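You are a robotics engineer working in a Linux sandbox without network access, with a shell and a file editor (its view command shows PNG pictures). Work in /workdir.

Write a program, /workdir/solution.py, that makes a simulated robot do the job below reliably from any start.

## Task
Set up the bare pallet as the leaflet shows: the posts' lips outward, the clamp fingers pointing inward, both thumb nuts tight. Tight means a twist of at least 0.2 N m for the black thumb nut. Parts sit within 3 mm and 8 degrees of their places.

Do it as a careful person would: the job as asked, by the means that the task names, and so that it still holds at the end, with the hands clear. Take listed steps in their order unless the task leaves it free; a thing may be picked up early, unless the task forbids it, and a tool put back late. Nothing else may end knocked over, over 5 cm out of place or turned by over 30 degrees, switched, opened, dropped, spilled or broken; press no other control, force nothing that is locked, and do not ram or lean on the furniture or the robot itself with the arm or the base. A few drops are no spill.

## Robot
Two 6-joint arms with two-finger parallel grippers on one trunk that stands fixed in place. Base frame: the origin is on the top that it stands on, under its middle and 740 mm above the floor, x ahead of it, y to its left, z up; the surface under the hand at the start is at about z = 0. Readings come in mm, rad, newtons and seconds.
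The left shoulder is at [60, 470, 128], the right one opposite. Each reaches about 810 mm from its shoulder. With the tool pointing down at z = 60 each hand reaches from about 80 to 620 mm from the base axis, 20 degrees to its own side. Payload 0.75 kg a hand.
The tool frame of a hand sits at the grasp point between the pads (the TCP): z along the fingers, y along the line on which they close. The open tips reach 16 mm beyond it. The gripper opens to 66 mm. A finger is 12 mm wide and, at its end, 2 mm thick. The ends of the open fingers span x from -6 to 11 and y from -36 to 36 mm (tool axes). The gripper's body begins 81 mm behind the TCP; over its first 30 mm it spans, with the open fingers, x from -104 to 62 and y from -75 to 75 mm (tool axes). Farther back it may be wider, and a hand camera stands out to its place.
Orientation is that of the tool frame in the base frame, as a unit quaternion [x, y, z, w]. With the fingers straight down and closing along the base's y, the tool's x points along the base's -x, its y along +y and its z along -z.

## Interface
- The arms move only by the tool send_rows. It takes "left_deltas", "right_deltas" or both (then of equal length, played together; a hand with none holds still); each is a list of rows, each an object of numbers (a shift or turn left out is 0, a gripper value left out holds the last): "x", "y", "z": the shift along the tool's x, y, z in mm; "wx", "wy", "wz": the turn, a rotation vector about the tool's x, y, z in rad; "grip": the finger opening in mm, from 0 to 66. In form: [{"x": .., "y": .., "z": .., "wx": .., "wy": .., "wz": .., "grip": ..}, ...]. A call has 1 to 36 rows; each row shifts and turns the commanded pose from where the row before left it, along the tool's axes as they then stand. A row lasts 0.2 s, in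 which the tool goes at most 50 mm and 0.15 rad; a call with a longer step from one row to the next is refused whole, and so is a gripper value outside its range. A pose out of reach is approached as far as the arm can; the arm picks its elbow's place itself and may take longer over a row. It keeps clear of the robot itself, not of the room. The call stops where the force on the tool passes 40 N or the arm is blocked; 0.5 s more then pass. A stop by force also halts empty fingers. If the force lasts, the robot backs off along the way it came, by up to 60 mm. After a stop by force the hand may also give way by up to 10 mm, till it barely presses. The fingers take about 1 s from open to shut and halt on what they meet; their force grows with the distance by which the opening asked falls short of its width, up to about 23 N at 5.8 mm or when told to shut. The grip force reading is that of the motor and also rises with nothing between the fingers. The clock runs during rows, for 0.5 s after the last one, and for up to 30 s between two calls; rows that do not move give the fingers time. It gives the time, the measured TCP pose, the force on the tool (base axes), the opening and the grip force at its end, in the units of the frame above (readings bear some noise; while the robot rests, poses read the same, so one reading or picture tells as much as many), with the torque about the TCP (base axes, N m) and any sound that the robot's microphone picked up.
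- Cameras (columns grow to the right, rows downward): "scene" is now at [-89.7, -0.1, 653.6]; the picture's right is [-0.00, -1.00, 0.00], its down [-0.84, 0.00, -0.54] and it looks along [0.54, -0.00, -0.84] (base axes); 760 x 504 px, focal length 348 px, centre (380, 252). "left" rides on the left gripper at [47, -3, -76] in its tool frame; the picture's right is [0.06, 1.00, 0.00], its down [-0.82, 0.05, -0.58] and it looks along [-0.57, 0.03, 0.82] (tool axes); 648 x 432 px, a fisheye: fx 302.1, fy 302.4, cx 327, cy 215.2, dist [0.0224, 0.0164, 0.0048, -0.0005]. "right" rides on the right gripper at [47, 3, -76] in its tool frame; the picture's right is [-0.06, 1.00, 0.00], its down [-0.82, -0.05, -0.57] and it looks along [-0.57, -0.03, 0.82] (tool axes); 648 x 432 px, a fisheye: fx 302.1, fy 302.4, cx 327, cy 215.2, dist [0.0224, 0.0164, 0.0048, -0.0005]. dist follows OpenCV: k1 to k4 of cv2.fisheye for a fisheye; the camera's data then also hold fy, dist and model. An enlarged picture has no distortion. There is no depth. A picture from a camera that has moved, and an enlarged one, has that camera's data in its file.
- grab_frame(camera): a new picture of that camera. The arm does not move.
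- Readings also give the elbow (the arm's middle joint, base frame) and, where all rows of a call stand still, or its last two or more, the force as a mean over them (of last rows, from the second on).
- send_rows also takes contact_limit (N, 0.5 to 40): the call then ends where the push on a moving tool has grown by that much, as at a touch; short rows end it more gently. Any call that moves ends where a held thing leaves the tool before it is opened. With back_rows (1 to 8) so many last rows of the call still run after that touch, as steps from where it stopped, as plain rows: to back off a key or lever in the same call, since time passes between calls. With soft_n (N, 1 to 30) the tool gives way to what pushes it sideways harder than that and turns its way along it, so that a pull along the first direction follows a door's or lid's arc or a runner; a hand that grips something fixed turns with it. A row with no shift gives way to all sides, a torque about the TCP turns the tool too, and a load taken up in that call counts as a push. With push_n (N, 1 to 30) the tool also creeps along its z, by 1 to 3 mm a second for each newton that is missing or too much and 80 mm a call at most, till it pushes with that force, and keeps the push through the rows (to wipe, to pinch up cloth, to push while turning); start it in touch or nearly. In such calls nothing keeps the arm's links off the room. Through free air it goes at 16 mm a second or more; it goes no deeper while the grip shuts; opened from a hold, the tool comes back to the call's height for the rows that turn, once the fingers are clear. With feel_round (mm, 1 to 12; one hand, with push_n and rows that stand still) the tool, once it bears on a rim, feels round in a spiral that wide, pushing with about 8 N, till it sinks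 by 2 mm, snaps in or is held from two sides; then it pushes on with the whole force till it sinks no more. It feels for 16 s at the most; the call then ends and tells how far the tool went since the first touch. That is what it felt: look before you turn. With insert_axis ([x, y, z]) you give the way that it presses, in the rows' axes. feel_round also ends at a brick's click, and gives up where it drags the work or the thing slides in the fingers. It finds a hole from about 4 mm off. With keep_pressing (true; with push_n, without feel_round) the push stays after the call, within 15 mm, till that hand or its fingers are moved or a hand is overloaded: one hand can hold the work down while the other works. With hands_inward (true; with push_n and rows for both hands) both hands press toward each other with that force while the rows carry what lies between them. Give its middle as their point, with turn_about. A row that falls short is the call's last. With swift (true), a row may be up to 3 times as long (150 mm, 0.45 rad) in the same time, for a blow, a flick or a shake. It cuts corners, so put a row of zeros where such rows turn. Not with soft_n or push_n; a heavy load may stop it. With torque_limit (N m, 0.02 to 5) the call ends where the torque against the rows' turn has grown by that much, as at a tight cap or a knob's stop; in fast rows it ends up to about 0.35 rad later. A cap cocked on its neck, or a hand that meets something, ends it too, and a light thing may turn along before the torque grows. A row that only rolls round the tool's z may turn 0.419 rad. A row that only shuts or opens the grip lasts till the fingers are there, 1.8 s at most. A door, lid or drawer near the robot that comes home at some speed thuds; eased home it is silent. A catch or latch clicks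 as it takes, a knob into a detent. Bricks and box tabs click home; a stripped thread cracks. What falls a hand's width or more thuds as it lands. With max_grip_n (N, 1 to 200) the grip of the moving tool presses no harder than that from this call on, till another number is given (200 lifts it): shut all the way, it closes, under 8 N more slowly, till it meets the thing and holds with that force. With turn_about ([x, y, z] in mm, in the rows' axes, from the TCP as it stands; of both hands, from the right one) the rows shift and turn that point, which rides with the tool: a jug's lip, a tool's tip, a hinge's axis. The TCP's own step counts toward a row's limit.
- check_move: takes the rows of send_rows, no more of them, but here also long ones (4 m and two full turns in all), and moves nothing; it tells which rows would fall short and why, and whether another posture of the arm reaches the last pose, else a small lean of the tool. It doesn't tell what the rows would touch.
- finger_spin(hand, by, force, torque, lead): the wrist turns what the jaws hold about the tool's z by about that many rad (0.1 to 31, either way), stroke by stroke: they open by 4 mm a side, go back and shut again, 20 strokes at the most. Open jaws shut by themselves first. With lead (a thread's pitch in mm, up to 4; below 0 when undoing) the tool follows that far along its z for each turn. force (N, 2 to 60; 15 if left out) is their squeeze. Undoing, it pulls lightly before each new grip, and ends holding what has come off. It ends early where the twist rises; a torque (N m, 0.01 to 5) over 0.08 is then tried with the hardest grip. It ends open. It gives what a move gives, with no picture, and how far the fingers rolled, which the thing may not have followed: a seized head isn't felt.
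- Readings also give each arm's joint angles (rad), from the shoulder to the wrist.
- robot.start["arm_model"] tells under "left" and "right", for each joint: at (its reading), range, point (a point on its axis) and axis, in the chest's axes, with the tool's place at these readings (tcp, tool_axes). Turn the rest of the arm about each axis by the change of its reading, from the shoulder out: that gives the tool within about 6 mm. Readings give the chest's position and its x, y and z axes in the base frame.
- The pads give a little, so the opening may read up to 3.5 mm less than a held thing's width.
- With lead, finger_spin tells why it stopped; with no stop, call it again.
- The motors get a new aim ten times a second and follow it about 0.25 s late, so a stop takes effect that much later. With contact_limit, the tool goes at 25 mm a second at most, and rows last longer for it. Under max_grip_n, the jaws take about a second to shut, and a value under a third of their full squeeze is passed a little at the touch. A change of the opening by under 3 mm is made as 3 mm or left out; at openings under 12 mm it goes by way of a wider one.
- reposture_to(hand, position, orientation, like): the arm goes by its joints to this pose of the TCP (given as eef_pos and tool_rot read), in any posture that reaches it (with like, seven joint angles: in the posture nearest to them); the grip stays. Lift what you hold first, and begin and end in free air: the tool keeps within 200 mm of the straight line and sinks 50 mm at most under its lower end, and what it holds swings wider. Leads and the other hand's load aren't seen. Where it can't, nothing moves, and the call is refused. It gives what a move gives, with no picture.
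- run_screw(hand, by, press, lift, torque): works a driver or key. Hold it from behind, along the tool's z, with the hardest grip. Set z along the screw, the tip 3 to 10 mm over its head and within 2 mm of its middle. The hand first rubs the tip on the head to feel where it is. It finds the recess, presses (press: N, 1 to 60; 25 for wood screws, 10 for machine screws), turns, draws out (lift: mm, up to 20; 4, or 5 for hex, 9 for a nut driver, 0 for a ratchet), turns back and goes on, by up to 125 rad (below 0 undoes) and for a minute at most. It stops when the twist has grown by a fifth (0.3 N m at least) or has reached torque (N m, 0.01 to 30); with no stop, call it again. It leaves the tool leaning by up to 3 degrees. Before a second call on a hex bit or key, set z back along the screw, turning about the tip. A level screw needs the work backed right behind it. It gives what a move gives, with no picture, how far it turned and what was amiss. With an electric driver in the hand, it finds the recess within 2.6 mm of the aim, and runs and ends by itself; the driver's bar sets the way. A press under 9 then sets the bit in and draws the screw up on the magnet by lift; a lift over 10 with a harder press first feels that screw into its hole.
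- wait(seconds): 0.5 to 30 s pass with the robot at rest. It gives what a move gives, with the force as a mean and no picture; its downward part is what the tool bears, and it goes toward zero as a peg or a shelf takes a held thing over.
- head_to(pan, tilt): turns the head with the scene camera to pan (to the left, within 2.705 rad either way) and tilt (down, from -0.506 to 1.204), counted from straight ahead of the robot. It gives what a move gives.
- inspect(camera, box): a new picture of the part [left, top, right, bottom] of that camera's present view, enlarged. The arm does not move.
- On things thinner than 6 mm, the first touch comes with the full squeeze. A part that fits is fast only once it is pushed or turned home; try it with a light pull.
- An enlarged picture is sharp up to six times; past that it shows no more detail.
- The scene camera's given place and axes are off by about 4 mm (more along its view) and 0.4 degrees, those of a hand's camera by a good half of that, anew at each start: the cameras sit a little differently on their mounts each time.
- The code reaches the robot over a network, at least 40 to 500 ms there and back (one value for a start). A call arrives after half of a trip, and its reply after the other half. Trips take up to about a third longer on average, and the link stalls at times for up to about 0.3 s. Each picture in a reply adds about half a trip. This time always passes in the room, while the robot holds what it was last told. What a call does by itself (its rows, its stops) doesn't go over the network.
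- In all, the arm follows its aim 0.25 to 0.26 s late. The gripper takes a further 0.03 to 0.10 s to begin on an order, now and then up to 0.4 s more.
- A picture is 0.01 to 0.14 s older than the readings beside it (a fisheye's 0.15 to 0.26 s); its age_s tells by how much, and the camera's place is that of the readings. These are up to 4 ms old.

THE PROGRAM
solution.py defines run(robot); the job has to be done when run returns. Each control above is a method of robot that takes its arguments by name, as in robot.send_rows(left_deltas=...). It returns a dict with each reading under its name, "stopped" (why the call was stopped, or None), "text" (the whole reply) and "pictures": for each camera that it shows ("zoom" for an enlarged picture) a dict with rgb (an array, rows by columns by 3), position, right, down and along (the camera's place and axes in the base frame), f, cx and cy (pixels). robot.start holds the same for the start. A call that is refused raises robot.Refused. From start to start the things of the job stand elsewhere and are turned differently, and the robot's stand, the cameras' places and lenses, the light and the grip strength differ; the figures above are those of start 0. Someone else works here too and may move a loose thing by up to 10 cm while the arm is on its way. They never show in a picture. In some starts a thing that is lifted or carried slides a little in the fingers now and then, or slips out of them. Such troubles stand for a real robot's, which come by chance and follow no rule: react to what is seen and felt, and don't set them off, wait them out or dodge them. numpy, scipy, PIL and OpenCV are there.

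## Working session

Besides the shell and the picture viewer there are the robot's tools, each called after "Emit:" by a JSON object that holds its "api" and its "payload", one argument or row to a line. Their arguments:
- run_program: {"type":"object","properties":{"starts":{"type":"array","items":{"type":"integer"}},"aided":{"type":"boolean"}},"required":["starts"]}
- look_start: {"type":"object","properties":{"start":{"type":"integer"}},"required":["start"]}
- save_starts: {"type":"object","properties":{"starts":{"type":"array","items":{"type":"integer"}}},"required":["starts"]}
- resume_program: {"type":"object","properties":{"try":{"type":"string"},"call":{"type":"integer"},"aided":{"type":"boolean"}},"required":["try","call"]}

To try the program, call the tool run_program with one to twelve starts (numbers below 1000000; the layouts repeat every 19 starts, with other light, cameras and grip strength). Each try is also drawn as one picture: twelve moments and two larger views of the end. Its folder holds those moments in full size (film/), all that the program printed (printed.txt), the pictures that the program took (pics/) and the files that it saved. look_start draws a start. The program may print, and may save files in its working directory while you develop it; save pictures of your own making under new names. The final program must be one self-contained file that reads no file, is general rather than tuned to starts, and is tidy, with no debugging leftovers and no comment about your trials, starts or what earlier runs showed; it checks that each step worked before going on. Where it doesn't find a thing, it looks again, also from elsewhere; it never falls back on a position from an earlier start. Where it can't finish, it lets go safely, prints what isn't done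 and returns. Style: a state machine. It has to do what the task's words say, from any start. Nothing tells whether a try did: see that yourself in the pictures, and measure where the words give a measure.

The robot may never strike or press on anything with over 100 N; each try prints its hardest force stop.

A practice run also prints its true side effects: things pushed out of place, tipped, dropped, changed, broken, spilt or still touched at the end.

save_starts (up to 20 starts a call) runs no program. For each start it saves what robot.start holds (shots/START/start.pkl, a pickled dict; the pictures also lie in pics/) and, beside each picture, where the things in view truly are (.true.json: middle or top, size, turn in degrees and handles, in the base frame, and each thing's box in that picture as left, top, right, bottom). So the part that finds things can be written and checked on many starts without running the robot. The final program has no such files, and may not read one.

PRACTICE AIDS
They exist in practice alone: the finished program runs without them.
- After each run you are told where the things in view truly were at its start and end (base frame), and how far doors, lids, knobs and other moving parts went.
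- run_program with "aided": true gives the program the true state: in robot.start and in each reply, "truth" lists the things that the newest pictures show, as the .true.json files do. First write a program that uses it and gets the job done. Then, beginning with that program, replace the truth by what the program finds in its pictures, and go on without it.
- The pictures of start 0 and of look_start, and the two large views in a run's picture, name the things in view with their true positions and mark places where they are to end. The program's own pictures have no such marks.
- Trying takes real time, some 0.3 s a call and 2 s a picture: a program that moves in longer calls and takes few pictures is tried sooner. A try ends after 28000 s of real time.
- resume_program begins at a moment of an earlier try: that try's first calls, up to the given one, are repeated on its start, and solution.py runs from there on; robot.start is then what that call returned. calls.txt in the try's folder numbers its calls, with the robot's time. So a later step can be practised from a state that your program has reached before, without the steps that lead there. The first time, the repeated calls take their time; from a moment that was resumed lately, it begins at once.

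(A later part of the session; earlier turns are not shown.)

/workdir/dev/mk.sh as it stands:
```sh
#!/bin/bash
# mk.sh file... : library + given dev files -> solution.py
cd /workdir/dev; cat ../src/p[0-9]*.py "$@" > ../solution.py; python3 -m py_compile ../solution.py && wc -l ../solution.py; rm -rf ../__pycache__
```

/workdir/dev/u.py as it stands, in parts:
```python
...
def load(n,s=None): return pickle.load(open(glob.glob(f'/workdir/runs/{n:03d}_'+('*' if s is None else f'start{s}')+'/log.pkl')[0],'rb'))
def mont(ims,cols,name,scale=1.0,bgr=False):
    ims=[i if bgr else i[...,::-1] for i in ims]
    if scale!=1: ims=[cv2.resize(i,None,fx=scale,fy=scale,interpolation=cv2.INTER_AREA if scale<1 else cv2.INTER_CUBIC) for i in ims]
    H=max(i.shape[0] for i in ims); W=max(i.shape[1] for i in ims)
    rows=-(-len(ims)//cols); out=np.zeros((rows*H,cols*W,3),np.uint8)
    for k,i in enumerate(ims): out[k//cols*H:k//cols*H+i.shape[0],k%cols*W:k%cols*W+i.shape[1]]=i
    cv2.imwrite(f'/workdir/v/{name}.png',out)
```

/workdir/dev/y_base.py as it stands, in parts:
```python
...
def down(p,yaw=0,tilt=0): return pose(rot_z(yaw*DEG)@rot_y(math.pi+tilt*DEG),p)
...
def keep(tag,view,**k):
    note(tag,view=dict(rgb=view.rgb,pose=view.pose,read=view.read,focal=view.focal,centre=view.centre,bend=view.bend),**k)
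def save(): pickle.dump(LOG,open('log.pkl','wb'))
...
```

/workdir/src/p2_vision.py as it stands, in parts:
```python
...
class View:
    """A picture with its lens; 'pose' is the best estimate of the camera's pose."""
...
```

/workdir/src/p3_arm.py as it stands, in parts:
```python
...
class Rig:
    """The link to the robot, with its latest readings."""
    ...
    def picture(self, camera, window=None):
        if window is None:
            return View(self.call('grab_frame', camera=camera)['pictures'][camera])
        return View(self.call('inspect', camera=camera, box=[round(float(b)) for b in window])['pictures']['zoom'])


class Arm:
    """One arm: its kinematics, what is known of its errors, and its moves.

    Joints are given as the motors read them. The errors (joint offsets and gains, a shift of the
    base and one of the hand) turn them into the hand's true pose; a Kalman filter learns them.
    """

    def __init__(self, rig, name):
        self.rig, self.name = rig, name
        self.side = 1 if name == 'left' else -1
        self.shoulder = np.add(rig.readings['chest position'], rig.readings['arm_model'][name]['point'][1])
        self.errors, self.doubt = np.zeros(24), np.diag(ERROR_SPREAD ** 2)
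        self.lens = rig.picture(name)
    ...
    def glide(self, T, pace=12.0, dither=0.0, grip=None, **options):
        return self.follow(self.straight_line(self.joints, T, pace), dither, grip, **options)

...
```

```bash
cd /workdir; cat dev/u.py dev/e5.py dev/e8.py dev/e10.py dev/e11.py; cat dev/x_base.py | head -70; python3 - <<'E'
import json,glob
for s in range(19):
    t=json.load(open(glob.glob(f'/workdir/shots/{s}/pics/*scene.true.json')[0]))['things']
    print(s,len(t),'; '.join(f"{x['name'].replace('corner ','').replace('black ','')[:7]}({x['centre'][0]:.0f},{x['centre'][1]:.0f},{x['centre'][2]:.0f}{' T%d'%x['tilt'] if x.get('tilt') else ''})" for x in t))
print(t[0])
E
```

```text
import pickle,glob,cv2,numpy as np
def load(n,s=None): return pickle.load(open(glob.glob(f'/workdir/runs/{n:03d}_'+('*' if s is None else f'start{s}')+'/log.pkl')[0],'rb'))
def mont(ims,cols,name,scale=1.0,bgr=False):
    ims=[i if bgr else i[...,::-1] for i in ims]
    if scale!=1: ims=[cv2.resize(i,None,fx=scale,fy=scale,interpolation=cv2.INTER_AREA if scale<1 else cv2.INTER_CUBIC) for i in ims]
    H=max(i.shape[0] for i in ims); W=max(i.shape[1] for i in ims)
    rows=-(-len(ims)//cols); out=np.zeros((rows*H,cols*W,3),np.uint8)
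    for k,i in enumerate(ims): out[k//cols*H:k//cols*H+i.shape[0],k%cols*W:k%cols*W+i.shape[1]]=i
    cv2.imwrite(f'/workdir/v/{name}.png',out)
def run(robot):
  try:
    rig,W,truth=setup(robot,('left',)); a=rig.arms[0]; others=[]
    def radial(p,z): 
        d=p[:2]-a.shoulder[:2]; return math.degrees(math.atan2(d[1],d[0]))
    for k,(u,v),z,lip in(('rest pad',(-55,0),20,0),('locating pin',(-60,-58),22,0),('tall post',(-120,-52),30,180),('tall post',(-120,52),30,180)):
        C=sorted(find(truth,k),key=lambda T:abs(norm(T[:2,3]-a.shoulder[:2])-400)); T=C[v>0]; print(k,T[:3,3])
        if norm(T[:2,3]-a.shoulder[:2])>575: continue
        goal=W@pose(rot_z(lip*DEG),(u,v,0))
        if 'post' in k:
            n=min(range(4),key=lambda n:max(abs(a.joints_for(X@pose(rot_z(n*math.pi/2))@down((0,0,z)))[5]) for X in(T,goal)))
            G=lambda T:down((0,0,0),math.degrees(math.atan2(T[1,0],T[0,0]))+90*n)@pose(None,(-4,0,0))+pose(np.zeros((3,3)),T[:3,3]+[0,0,z])-np.diag([0,0,0,1])
        else:
            yaw=radial(T[:3,3],0); G=lambda T:down(T[:3,3]+[0,0,z],yaw)@pose(None,(-4,0,0))
        H=pick(a,k,T,G,W)
        if 'post' not in k: goal=pose(rot_z(-80*DEG)@inv(rot_z(math.atan2(-H[1,0]*-1,-H[0,0]))),goal[:3,3]); hand=goal@inv(H); goal=displaced(goal,np.r_[0,0,-80*DEG-math.atan2(-hand[1,0],-hand[0,0]),0,0,0],goal[:3,3])
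        H=align(a,k,H,lifted(goal,20),W,others)
        t0=rig.readings['time_s']
        r=a.use('send_rows',left_deltas=[{}]*10,push_n=8,feel_round=3); print(r['text'][:330].replace('\n','|'),'...',r['text'][-200:].replace('\n','|'),r['stopped'],rig.readings['time_s']-t0)
        print(' after',d6(goal,a.pose@H)); f=see(a,SHAPES[k],a.pose@H,spread(3*DEG,2),20,'in'); print(' seen',d6(goal,f.pose),round(f.share,2),'slip',d6(H,inv(a.pose)@f.pose))
        b=a.pose; a.set_grip(50); print(' opened',d6(b,a.pose)); b=lifted(a.pose,60); a.glide(b,15,dither=2); print(' up',d6(b,a.pose))
        f=see(a,SHAPES[k],goal,spread(3*DEG,2),20,'check'); print(' check',d6(goal,f.pose),round(f.share,2)); others.append((SHAPES[k],goal))
        a.glide(lifted(a.pose,40),20)
  finally: save()
def short(r):
    return ' | '.join(l for l in r['text'].split('\n') if not l.startswith(('left','chest','head','right_e','right_t','right_j','right j')))
def run(robot):
  try:
    rig,W,truth=setup(robot,('right',)); a=rig.arms[1]; others=[]
    for k,z,seat in(('spacer sleeve',30,0),('clamp finger',18.5,36),('thumb nut',19.5,48)):
        T=sorted(find(truth,k),key=lambda T:abs(norm(T[:2,3]-a.shoulder[:2])-400))[0]; print(k,T[:3,3])
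        goal=W@pose(rot_z(90*DEG),(STUD_U,-60,seat))
        if 'finger' in k:
            n=min((0,2),key=lambda n:max(abs(a.joints_for(X@pose(rot_z(n*math.pi/2))@down((0,0,z)))[5]) for X in(T,goal)))
            G=lambda T:down(apply(T,[4,0,z]),math.degrees(math.atan2(T[1,0],T[0,0]))+90*n)@pose(None,(-4,0,0))
        else: G=lambda T:down(T[:3,3]+[0,0,z],0)@pose(None,(-4*(k!='thumb nut'),0,0))
        H=pick(a,k,T,G,W)
        if 'finger' not in k: hand=goal@inv(H); goal=displaced(goal,np.r_[0,0,-math.atan2(-hand[1,0],-hand[0,0]),0,0,0],goal[:3,3])
        H=align(a,k,H,lifted(goal,66-seat),W,others)
        t0=rig.readings['time_s']
        r=a.use('send_rows',right_deltas=[{}]*10,push_n=8,feel_round=3); print(short(r))
        print(' after',d6(goal,a.pose@H)); f=see(a,SHAPES[k],a.pose@H,spread(3*DEG,2),20,'in'); print(' seen',d6(goal,f.pose),round(f.share,2),'slip',d6(H,inv(a.pose)@f.pose))
        if 'nut' in k:
            for i in range(5):
                r=a.use('finger_spin',hand='right',by=31 if i else 8,lead=1.25,torque=.35); print(short(r))
                print(' after',d6(goal,a.pose@H)); f=see(a,SHAPES[k],pose(goal[:3,:3],np.r_[goal[:2,3],(a.pose@H)[2,3]]),spread(2*DEG,[1,1,3]),20,'in'); print(' seen',d6(goal,f.pose),round(f.share,2))
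        b=a.pose; a.set_grip(50); b=lifted(a.pose,60); a.glide(b,15,dither=2); print(' up',d6(b,a.pose))
        f=see(a,SHAPES[k],goal,spread(3*DEG,2),20,'check'); print(' check',d6(goal,f.pose),round(f.share,2)); others.append((SHAPES[k],goal))
        a.glide(lifted(a.pose,30),20)
  finally: save()
def run(robot):
    rig=Rig(robot); a=rig.arms[1]
    def show(tag,r=None):
        T=a.read_pose(); snd=[l for l in r['text'].split('\n') if 'sound' in l or 'hear' in l] if r else ''
        print(tag,rig.readings['time_s'],T[:3,3],'q6',a.reading('joint angles')[6],'F',a.reading('contact_force'),'M',a.reading('wrist_torque')[2],a.opening,r and r['stopped'] and r['stopped'][:90],snd or '')
    def rows(R,**k): return rig.call('send_rows',right_deltas=R,**k)
    show('start')
    r=rig.call('reposture_to',hand='right',position=a.reading('eef_pos'),orientation=a.reading('tool_rot'),like=a.reading('joint angles')); show('repost',r)
    a.use('wait',seconds=.5); c=a.joints_for(pose(a.pose[:3,:3],(279.7,-12.3,105))); a.set_grip(44)
    def at(q6): return np.r_[c[:5],q6]
    def roll(to,step=.4):
        d=to-a.joints[5]; n=int(abs(d)/step)+1; a.aim=a.aim@pose(rot_z(d)); return [{'wz':d/n}]*n
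    def raw(R,**k):
        aim=a.aim; r=a.use('send_rows',right_deltas=R,**k)
        if not r['stopped']: a.aim=aim
        return r
    for i in range(10):
        if norm(a.pose[:3,3]-a.pose_at(c)[:3,3])>2: r=a.follow([at(a.joints[5])],dither=2); show('fix',r)
        r=raw(roll(-2.7)+[{'grip':0}]); show('back',r)
        r=raw(roll(2.7,.3),torque_limit=.15); show('turn',r)
        if r['stopped']: break
        a.set_grip(44)
    v=rig.picture('right')
    for lim in(.1,.1,.1,.1):
        r=rows([{'wz':.02}]*15,torque_limit=lim); show('more',r)
    r=rows([{'wz':.03}]*15); show('free',r)
    r=rows([{'wz':.03}]*15); show('free',r)
    r=rows([{'grip':50}]); show('open',r)
    r=rows([{'z':-15}]*3); v=rig.picture('right')
def run(robot):
    rig=Rig(robot); a=rig.arms[1]
    def show(tag,r=None):
        T=a.read_pose(); t=rig.call('grab_frame',camera='right')['truth']; n=[x for x in t if 'nut' in x['name'] and x['centre'][2]>50]; c=[x['yaw'] for x in t if 'pallet' in x['name'] or ('finger' in x['name'] and x['centre'][2]>50)]
        snd=[l for l in r['text'].split('\n') if 'sound' in l or 'hear' in l] if r else ''
        print(tag,T[:3,3],'q6 %.1f'%(a.reading('joint angles')[6]/DEG),'nut',n[0]['yaw'],c,'F',a.reading('contact_force'),'M',a.reading('wrist_torque')[2],a.opening,r and r['stopped'] and r['stopped'][:70],snd or '')
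    def rows(R,**k): return rig.call('send_rows',right_deltas=R,**k)
    show('start')
    r=rows([{'wz':.05}]*8+[{}]); show('t',r)
    for i in range(22):
        r=rows([{'wz':.02}]*2+[{}]); show('t',r)
import math, os, glob, json, pickle, time
import numpy as np, cv2
from scipy.spatial.transform import Rotation
np.set_printoptions(precision=2, suppress=True, linewidth=160)
def rv(v): return Rotation.from_rotvec(np.asarray(v,float)).as_matrix()
def vr(R): return Rotation.from_matrix(R).as_rotvec()
def Rz(a): c,s=math.cos(a),math.sin(a); return np.array([[c,-s,0],[s,c,0],[0,0,1.]])
def Ry(a): c,s=math.cos(a),math.sin(a); return np.array([[c,0,s],[0,1.,0],[-s,0,c]])
def Rx(a): c,s=math.cos(a),math.sin(a); return np.array([[1.,0,0],[0,c,-s],[0,s,c]])
def pose(R=None,p=(0,0,0)):
    T=np.eye(4); T[:3,3]=p
    if R is not None: T[:3,:3]=R
    return T
inv=np.linalg.inv
def down(p,yaw=0,tilt=0): return pose(Rz(math.radians(yaw))@Ry(math.pi+math.radians(tilt)),p)
L1,A1,L2,L3=305.94,math.atan2(60,300),300.,199.7
SH={'left':np.array([60,470,128.]),'right':np.array([60,-470,128.])}; SG={'left':-1,'right':1}
def fk(h,q):
    s=SG[h]; R=Rz(s*q[0]); p=SH[h]+R@Ry(q[1]+A1)[:,2]*L1; R=R@Ry(q[1]+q[2]); p=p+R[:,2]*L2
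    R=R@Rz(s*q[3])@Ry(q[4])@Rz(s*q[5]); return pose(R,p+R[:,2]*L3)
def ik(h,T):
    s=SG[h]; w=T[:3,3]-L3*T[:3,2]-SH[h]; d=np.linalg.norm(w)
    if d>L1+L2-0.5: return None
    hd=math.atan2(w[1],w[0]); b=math.acos((d*d-L1*L1-L2*L2)/(2*L1*L2))
    a=math.atan2(math.hypot(w[0],w[1]),w[2])-math.atan2(L2*math.sin(b),L1+L2*math.cos(b))
    q1,q2=a-A1,b+A1; M=(Rz(hd)@Ry(q1+q2)).T@T[:3,:3]
    return np.array([s*hd,q1,q2,s*math.atan2(M[1,2],M[0,2]),math.acos(M[2,2]),s*math.atan2(M[2,1],-M[2,0])])
class X:
    def __init__(s,robot):
        s.r=robot; s.last=dict(robot.start); s.cmd={h:s.meas(h) for h in SH}; s.log=[]; s.t0=time.time()
    def meas(s,h): return pose(Rotation.from_quat(s.last[h+'_tool_rot']).as_matrix(),s.last[h+'_eef_pos'])
    def q(s,h): return np.delete(s.last[h+'_joint angles'],2)
    def call(s,name,**k):
        r=getattr(s.r,name)(**k); s.last.update(r)
        if r['stopped']: print('STOPPED',r['stopped'])
        return r
    def rows(s,h,Ts):
        out=[]; c=s.cmd[h]
        for T in Ts:
            D=inv(c)@T; w=vr(D[:3,:3]); out.append(dict(zip(('x','y','z','wx','wy','wz'),map(float,[*D[:3,3],*w])))); c=T
        s.cmd[h]=c
        return out
    def play(s,h,Ts,grip=None,**k):
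        rows=s.rows(h,Ts)
        if grip is not None: rows[0]['grip']=grip
        for i in range(0,len(rows),36): r=s.call('send_rows',**{h+'_deltas':rows[i:i+36]},**k)
        return r
    def line(s,A,B,step=40,ang=0.13):
        w=vr(A[:3,:3].T@B[:3,:3]); n=max(1,int(max(np.linalg.norm(B[:3,3]-A[:3,3])/step,np.linalg.norm(w)/ang))+1)
        return [pose(A[:3,:3]@rv(w*k/n),A[:3,3]+(B[:3,3]-A[:3,3])*k/n) for k in range(1,n+1)]
    def jline(s,h,A,B):
        a,b=ik(h,A),ik(h,B); n=1
        while True:
            Ts=[fk(h,a+(b-a)*k/n) for k in range(n+1)]
            if all(np.linalg.norm(U[:3,3]-V[:3,3])<45 and np.linalg.norm(vr(U[:3,:3].T@V[:3,:3]))<0.14 for U,V in zip(Ts,Ts[1:])): return Ts[1:]
            n+=1
    def go(s,h,T,step=40,**k): return s.play(h,s.line(s.cmd[h],T,step)+[T],**k)
    def goj(s,h,T,**k): return s.play(h,s.jline(h,s.cmd[h],T)+[T],**k)
    def shot(s,cam,tag,box=None):
        r=s.r.grab_frame(camera=cam) if box is None else s.r.inspect(camera=cam,box=[int(b) for b in box])
        p=list(r['pictures'].values())[0]
        s.note(tag,cam=cam,pic=p,box=box,truth=r.get('truth')); return p
    def note(s,tag,**k):
        s.log.append(dict(tag=tag,cmd={h:s.cmd[h].copy() for h in SH},last={a:b for a,b in s.last.items() if a not in('pictures','arm_model','truth')},**k))
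    def save(s): pickle.dump(s.log,open('log.pkl','wb')); print('real',time.time()-s.t0,'sim',s.last['time_s'])
0 16 tall po(376,460,37); tall po(568,225,37); short p(192,40,28); short p(206,-27,28); rest pa(175,152,14 T90); locatin(240,270,38); rest pa(522,206,21); locatin(230,209,38); spacer (521,-118,18); clamp f(188,-147,6); spacer (153,-280,18); clamp f(409,-250,6); thumb n(238,-310,8); thumb n(345,-285,8); bare pa(390,10,47); pin blo(204,245,11)
1 16 tall po(542,189,37); tall po(179,184,37); short p(581,250,28); short p(530,-54,28); rest pa(227,282,21); locatin(331,336,38); rest pa(238,113,21); locatin(331,274,38); spacer (273,-308,18); clamp f(133,-91,6); spacer (554,-413,18); clamp f(348,-375,6); thumb n(427,-220,8); thumb n(235,-143,8); bare pa(390,10,47); pin blo(300,305,11)
2 16 tall po(91,31,37); tall po(152,59,37); short p(462,70,28); short p(487,-43,28); rest pa(201,-36,21); locatin(282,215,38); rest pa(254,288,21); locatin(273,154,38); spacer (384,-453,18); clamp f(317,-357,6); spacer (220,-90,18); clamp f(183,-171,6); thumb n(473,-237,8); thumb n(545,-355,8); bare pa(340,-90,47); post bl(405,205,11)
3 16 tall po(290,456,37); tall po(120,61,37); short p(289,228,28); short p(429,139,28); rest pa(64,48,21); locatin(203,303,38); rest pa(199,387,21); locatin(194,241,38); spacer (336,-220,18); clamp f(6,-261,6); spacer (399,-314,18); clamp f(102,-145,6); thumb n(136,0,8); thumb n(427,-146,8); post bl(355,305,11); pin blo(168,277,11)
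4 16 tall po(457,449,37); tall po(510,228,37); short p(196,178,28); short p(550,436,28); rest pa(100,68,21); locatin(347,332,38); rest pa(385,426,21); locatin(352,270,38); spacer (256,38,18); clamp f(337,-388,6); spacer (558,-363,18); clamp f(630,-155,6); thumb n(536,-179,8); thumb n(266,-34,8); post bl(455,305,11); bare pa(390,10,47)
5 16 tall po(300,455,37); tall po(365,230,37); short p(516,38,28); short p(597,286,28); rest pa(261,130,21); locatin(231,347,38); rest pa(521,174,21); locatin(238,285,38); spacer (393,-252,18); clamp f(158,48,6); spacer (450,-233,18); clamp f(320,-249,6); thumb n(184,-354,8); thumb n(455,-325,8); bare pa(390,10,47); pin blo(203,313,11)
6 16 tall po(510,267,37); tall po(495,121,37); short p(508,342,13 T90); short p(194,32,28); rest pa(121,85,21); locatin(289,302,38); rest pa(95,205,21); locatin(290,240,38); spacer (229,-369,18); clamp f(135,-25,6); spacer (66,-58,18); clamp f(439,-271,6); thumb n(122,-201,8); thumb n(217,-433,8); bare pa(340,-40,47); post bl(395,282,11)
7 16 tall po(478,202,37); tall po(220,107,37); short p(258,447,28); short p(498,272,28); rest pa(244,505,21); locatin(281,369,38); rest pa(179,218,21); locatin(282,307,38); spacer (126,-100,18); clamp f(341,-178,6); spacer (156,-189,18); clamp f(220,-238,6); thumb n(449,-216,8); thumb n(478,-22,8); bare pa(340,60,47); post bl(405,355,11)
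8 16 tall po(438,466,37); tall po(561,372,37); short p(169,64,28); short p(252,79,28); rest pa(180,172,21); locatin(341,377,38); rest pa(187,-5,21); locatin(345,316,38); spacer (134,-122,18); clamp f(535,-136,6); spacer (421,-337,18); clamp f(598,-348,6); thumb n(297,-414,8); thumb n(518,-257,8); bare pa(390,10,47); pin blo(312,344,11)
9 16 tall po(539,157,37); tall po(257,64,37); short p(359,403,28); short p(537,39,28); rest pa(267,133,21); locatin(244,334,38); rest pa(333,325,21); locatin(246,272,38); spacer (220,-158,18); clamp f(622,-377,6); spacer (270,-264,18); clamp f(225,-89,6); thumb n(400,-280,8); thumb n(207,-344,8); bare pa(390,10,47); pin blo(214,302,11)
10 16 tall po(689,291,37); tall po(426,443,37); short p(155,360,28); short p(525,10,28); rest pa(212,-25,21); locatin(332,328,38); rest pa(250,112,21); locatin(343,267,38); spacer (407,-217,18); clamp f(535,-286,6); spacer (422,-308,18); clamp f(134,-335,6); thumb n(529,-195,8); thumb n(206,-81,8); bare pa(390,10,47); pin blo(307,292,11)
11 16 tall po(421,113,37); tall po(492,213,37); short p(2,184,28); short p(327,308,28); rest pa(119,122,21); locatin(251,277,38); rest pa(153,-93,21); locatin(244,215,38); spacer (192,-401,18); clamp f(71,-177,6); spacer (230,-469,18); clamp f(528,-388,6); thumb n(444,-190,8); thumb n(470,-462,8); post bl(355,205,11); bare pa(290,-90,47)
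12 16 tall po(282,227,37); tall po(587,349,37); short p(520,94,28); short p(214,58,28); rest pa(193,190,21); locatin(331,376,38); rest pa(614,283,21); locatin(319,315,38); spacer (170,-257,18); clamp f(132,-2,6); spacer (405,-415,18); clamp f(190,-156,6); thumb n(270,-257,8); thumb n(68,-224,8); post bl(455,305,11); bare pa(390,10,47)
13 16 tall po(477,405,37); tall po(561,357,37); short p(52,177,28); short p(608,256,28); rest pa(264,136,21); locatin(331,336,38); rest pa(204,368,21); locatin(331,274,38); spacer (163,141,18); clamp f(419,-432,6); spacer (231,-198,18); clamp f(423,-264,6); thumb n(522,-152,8); thumb n(154,-332,8); bare pa(390,10,47); pin blo(300,305,11)
14 16 tall po(57,164,37); tall po(518,74,37); short p(103,336,28); short p(224,193,28); rest pa(361,448,21); locatin(309,330,38); rest pa(246,90,21); locatin(305,268,38); spacer (534,-50,18); clamp f(255,-231,6); spacer (184,-342,18); clamp f(246,-40,6); thumb n(313,-285,8); thumb n(534,-236,8); bare pa(390,10,47); pin blo(276,301,11)
15 16 tall po(185,177,37); tall po(390,127,37); short p(529,-84,28); short p(261,-44,28); rest pa(249,79,21); locatin(331,236,38); rest pa(208,-23,21); locatin(331,174,38); spacer (269,-130,18); clamp f(360,-425,6); spacer (624,-387,18); clamp f(495,-378,6); thumb n(304,-412,8); thumb n(364,-520,8); post bl(455,205,11); pin blo(300,205,11)
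16 16 tall po(477,58,37); tall po(577,313,37); short p(135,-10,28); short p(271,362,28); rest pa(458,445,21); locatin(169,248,38); rest pa(159,334,21); locatin(161,186,38); spacer (354,-243,18); clamp f(170,-261,6); spacer (200,-148,18); clamp f(264,-316,6); thumb n(492,-275,8); thumb n(469,-362,8); bare pa(340,10,47); post bl(405,305,11)
17 16 tall po(494,116,37); tall po(213,214,37); short p(560,361,28); short p(348,481,28); rest pa(570,441,21); locatin(269,419,38); rest pa(122,213,21); locatin(278,358,38); spacer (346,-202,18); clamp f(569,-334,6); spacer (384,-334,18); clamp f(103,-75,6); thumb n(155,39,8); thumb n(495,-163,8); bare pa(340,60,47); pin blo(243,384,11)
18 16 tall po(516,352,37); tall po(522,31,37); short p(574,247,28); short p(511,-101,28); rest pa(217,356,21); locatin(338,260,38); rest pa(161,76,21); locatin(333,199,38); spacer (189,-1,18); clamp f(536,-364,6); spacer (462,-283,18); clamp f(200,-184,6); thumb n(263,-104,8); thumb n(600,-289,8); bare pa(390,-40,47); pin blo(305,232,11)
{'name': 'tall corner post', 'centre': [516.0, 352.0, 37.0], 'size': [26.0, 26.0, 74.0], 'yaw': 82.0, 'tilt': 0, 'foot_top_z': [0.0, 74.0], 'box': [260, 171, 278, 196]}
```

View /workdir/start0/pics/000_scene.png

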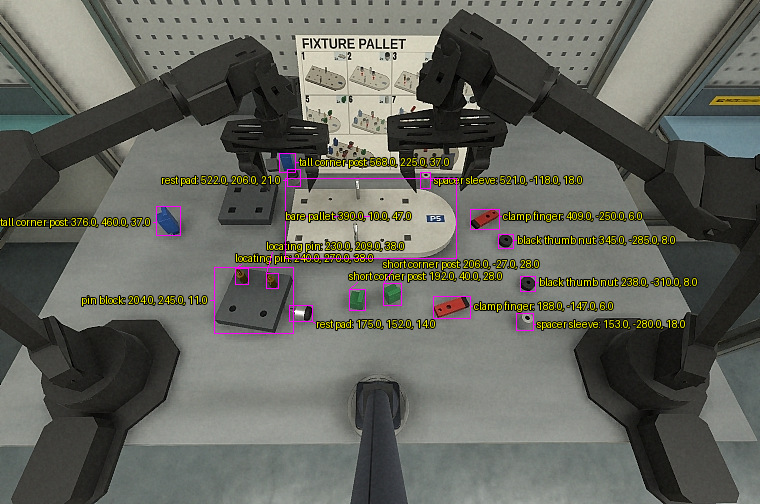

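```bash
cd /workdir/dev; cat > c1.py <<'E'
from lib import *
L=load(6,0)
print([ (e['tag']) for e in L][:40])
tiles=[e for e in L if e['tag']=='tile']
print([e['box'] for e in tiles], tiles[0]['pic'].keys())
mont([tiles[i]['pic']['rgb'] for i in range(6)],3,'t0',0.8)
E
python3 c1.py
```

```text
['scene', 'tile', 'tile', 'tile', 'tile', 'tile', 'tile', 'leaflet', 'cal', 'cal', 'cal', 'cal', 'cal', 'cal', 'cal', 'cal', 'cal', 'tip66', 'tip66z', 'tip20', 'tip20z', 'part', 'part', 'part', 'part', 'cal', 'cal', 'cal', 'cal', 'cal', 'cal', 'cal', 'cal', 'cal', 'tip66', 'tip66z', 'tip20', 'tip20z', 'part', 'part']
[(45.44, 114.17742105263157, 282.42, 271.3325789473684), (261.51, 114.17742105263157, 498.49, 271.3325789473684), (477.5799999999999, 114.17742105263157, 714.56, 271.3325789473684), (45.44, 250.0924210526316, 282.42, 407.2475789473684), (261.51, 250.0924210526316, 498.49, 407.2475789473684), (477.5799999999999, 250.0924210526316, 714.56, 407.2475789473684)] dict_keys(['position', 'right', 'down', 'along', 'f', 'cx', 'cy', 'age_s', 'rgb'])
```

View /workdir/v/t0.png

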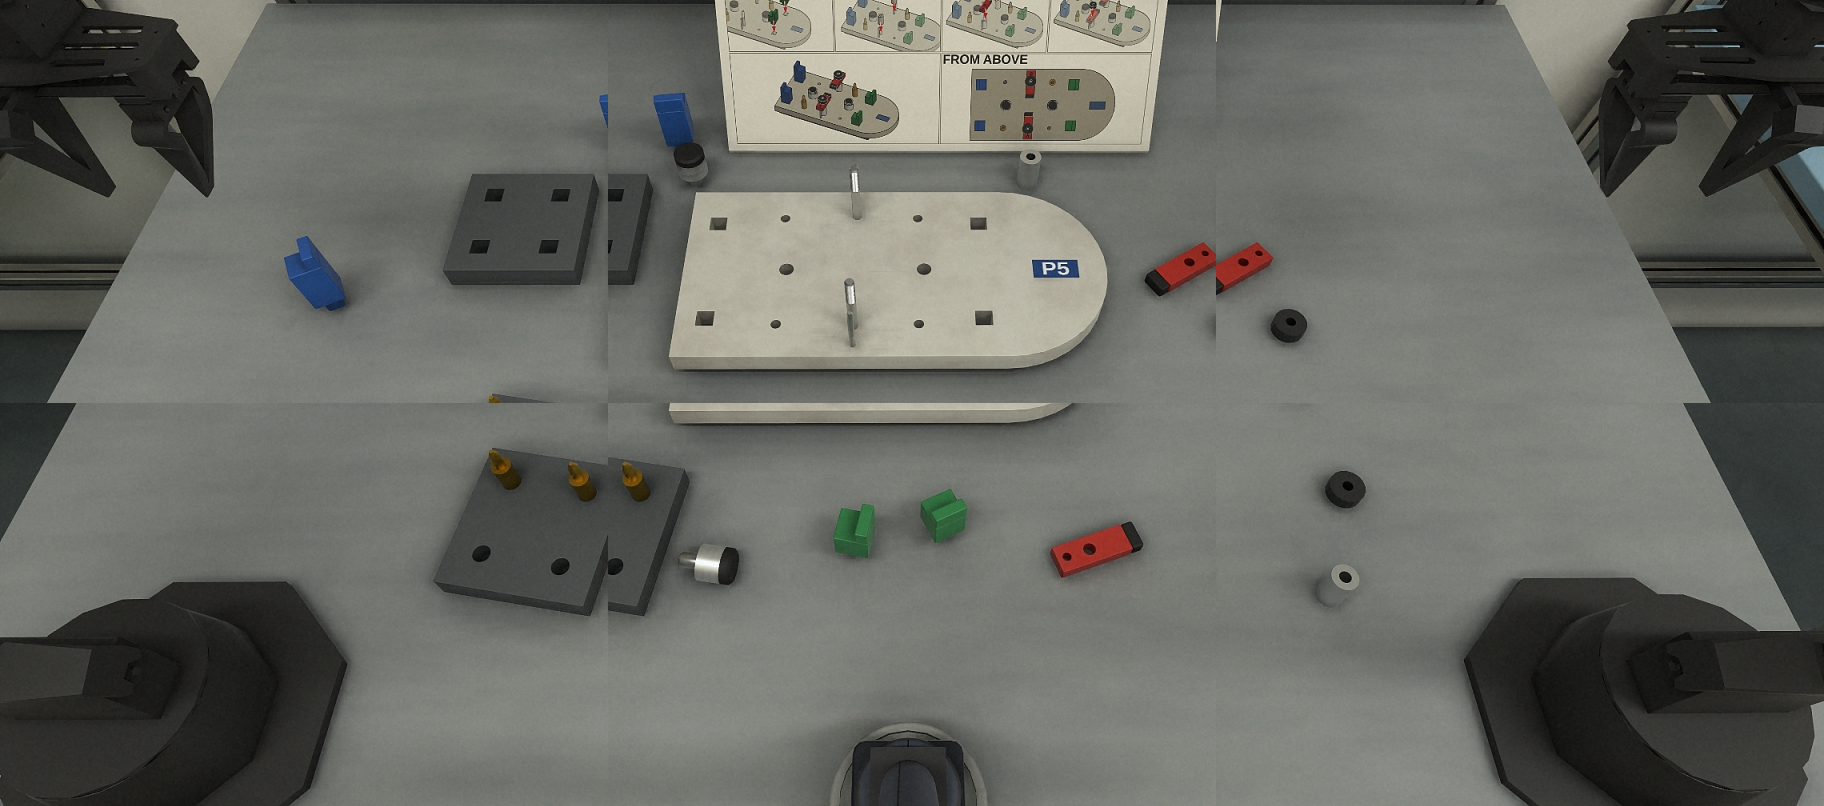

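```bash
cd /workdir/dev; cat > c2.py <<'E'
from lib import *
ims=[pickle.load(open(f'/workdir/shots/{s}/start.pkl','rb'))['pictures']['scene']['rgb'] for s in range(19)]
mont(ims[1:],6,'all19',0.42)
for s in range(19):
    d=pickle.load(open(f'/workdir/shots/{s}/start.pkl','rb')); p=d['pictures']['scene']
    print(s,np.array(d['chest position']),np.array(d['chest axes'][0])*1,np.array(p['position']),round(p['f']),p['rgb'][380:400,250:300].mean((0,1)), np.array(d['left_eef_pos']),np.array(d['right_eef_pos']))
E
python3 c2.py
```

```text
0 [ -0.2   0.1 128.2] [1. 0. 0.] [-89.7  -0.1 653.6] 348 [134.79 137.51 130.93] [320.2 147.4 221.4] [275.8 -86.5 267.3]
1 [ -0.1  -0.2 128. ] [1. 0. 0.] [-89.6   2.6 653.9] 362 [139.57 143.48 144.09] [323.5 139.9 220.9] [ 325.2 -137.9  256.2]
2 [ -0.1  -0.  128.1] [1. 0. 0.] [-94.7  -3.  648.6] 318 [164.87 164.47 159.53] [349.8  40.8 219.8] [ 295.4 -193.8  269.8]
3 [ -0.1   0.  128.1] [1. 0. 0.] [-92.2  -2.9 651. ] 336 [145.83 146.87 138.47] [281.2 401.2 345.7] [ 395.3 -469.8  203.3]
4 [  0.    0.1 128.1] [1. 0. 0.] [-83.8  -0.9 660.8] 325 [141.38 141.51 139.94] [448.3 366.8 221.6] [289.   -8.4 219.7]
5 [ -0.  -0. 128.] [1. 0. 0.] [-90.6   0.6 652.7] 333 [130.59 135.22 138.22] [310.7 280.3 290. ] [350.9 -39.1 219.6]
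6 [  0.1  -0.  128. ] [1. 0. 0.] [-92.1  -9.1 651.7] 351 [118.03 118.45 111.67] [348.9 229.3 221.4] [ 336.8 -104.6  220.6]
7 [ -0.1   0.1 128.1] [1. 0. 0.] [-93.3  29.7 656.8] 320 [165.63 160.67 158.59] [370.4 190.6 221.2] [ 336.4 -107.2  251.8]
8 [ -0.1  -0.  127.9] [1. 0. 0.] [-86.7  -1.5 657.3] 365 [132.76 137.38 137.24] [314.3 161.4 248.5] [ 326.4 -134.6  254. ]
9 [ -0.1  -0.  128.1] [1. 0. 0.] [-88.    2.2 655.7] 323 [114.89 121.96 122.18] [330.9 121.7 220.6] [ 320.8 -145.1  220.7]
10 [ -0.    0.2 128. ] [1. 0. 0.] [-82.6   0.1 662.6] 318 [154.87 152.6  149.97] [323.1 141.1 221.1] [ 311.1 -166.1  242.5]
11 [  0.1   0.  127.9] [1. 0. 0.] [-97.4  -7.2 646.4] 348 [145.74 148.97 149.6 ] [338.8  97.  220.7] [ 310.4 -167.2  245.3]
12 [  0.1  -0.1 128.1] [1. 0. 0.] [-94.1  -3.7 649.2] 320 [144.41 143.21 140.13] [363.3 205.9 221.5] [277.9 -77.9 277.3]
13 [ -0.   -0.  128.2] [1. 0. 0.] [-102.5   -9.7  642.5] 301 [106.26 110.64 108.73] [292.9 198.5 299.3] [276.7 -80.8 256.9]
14 [ -0.    0.1 127.9] [1. 0. 0.] [-93.    5.5 650.5] 372 [157.33 152.12 146.09] [333.7 113.6 220.7] [ 260.9 -123.3  280.2]
15 [  0.2   0.  128. ] [1. 0. 0.] [-93.8  -6.7 649.7] 343 [99.31 98.19 95.49] [395.6 469.8 203.6] [ 257.5 -330.3  338.7]
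16 [ -0.   -0.1 128. ] [1. 0. 0.] [-89.7   1.9 653.7] 393 [127.49 133.   132.51] [307.1 174.3 283. ] [283.5 -53.9 248.3]
17 [  0.1   0.2 128.1] [1. 0. 0.] [-95.5  15.7 649.6] 300 [130.33 135.56 132.58] [303.5 288.  314.3] [288.7  -7.  219.3]
18 [ -0.1   0.1 128. ] [1. 0. 0.] [-88.3   6.3 655.6] 334 [112.26 119.22 125.54] [279.   72.4 277.3] [ 368.3 -194.2  221.1]
```

View /workdir/v/all19.png

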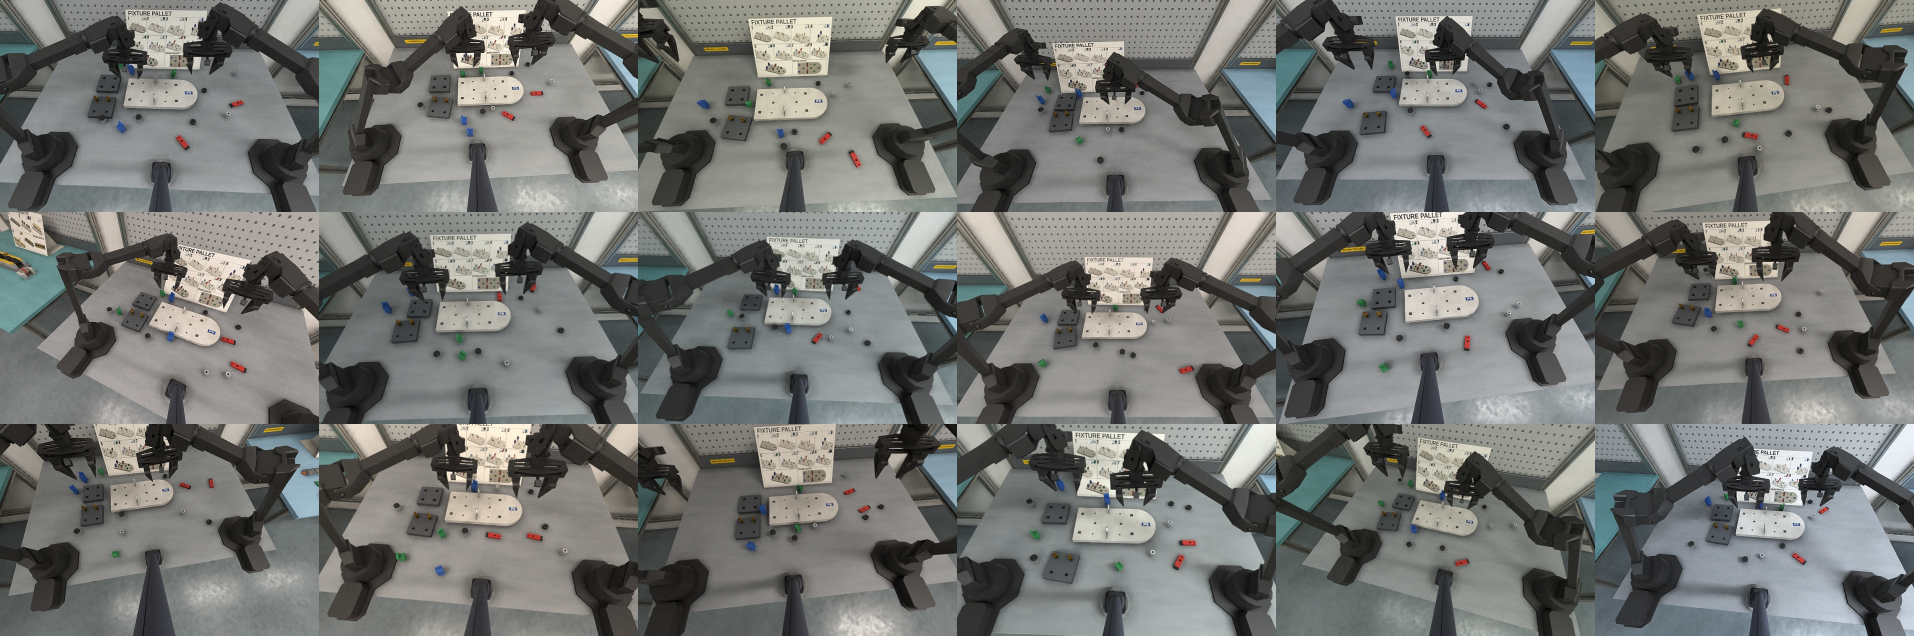

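```bash
cd /workdir/dev; python3 - <<'E'
import re
p='/workdir/src/p3_arm.py'; s=open(p).read()
s=s.replace("""        return View(self.call('inspect', camera=camera, box=[round(float(b)) for b in window])['pictures']['zoom'])

""","""        return View(self.call('inspect', camera=camera, box=[round(float(b)) for b in window])['pictures']['zoom'])

    def panorama(self, fine=False):
        \"\"\"One large picture of the bench, put together from enlarged parts of the head camera's view.\"\"\"
        width, lefts, tops = (190, (0, 190, 380, 570), (63, 189, 315)) if fine else (285, (0, 237, 474), (63, 252))
        tiles = [self.call('inspect', camera='scene', box=[x, y, x + width, y + width * 504 // 760])['pictures']['zoom']
                 for y in tops for x in lefts]
        corners = np.rint([[tiles[0]['cy'] - tile['cy'], tiles[0]['cx'] - tile['cx']] for tile in tiles]).astype(int)
        rows, columns, _ = tiles[0]['rgb'].shape
        rgb = np.zeros((*(corners.max(0) + [rows, columns]), 3), np.uint8)
        for tile, (y, x) in zip(tiles, corners):
            rgb[y:y + rows, x:x + columns] = tile['rgb']
        return View({**tiles[0], 'rgb': rgb})

""")
open(p,'w').write(s)
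E
cat > e12.py <<'E'
def run(robot):
    rig=Rig(robot); truth={}
    call=rig.call
    def spy(c,**k):
        r=call(c,**k)
        if k.get('camera')=='scene':
            for t in r.get('truth') or []: truth[(t['name'],tuple(t['centre']))]=t
        return r
    rig.call=spy
    rig.call('head_to',pan=0.0,tilt=1.08)
    for a in rig.arms: a.glide(down((330,470*a.side,220)),35)
    t=time.time()
    for fine in (False,True): v=rig.panorama(fine); keep('pano',v,truth=list(truth.values()),joints=[a.joints for a in rig.arms])
    keep('whole',rig.picture('scene'))
    print(len(truth),time.time()-t); save()
E
./mk.sh y_base.py e12.py
```

```text
868 ../solution.py
```

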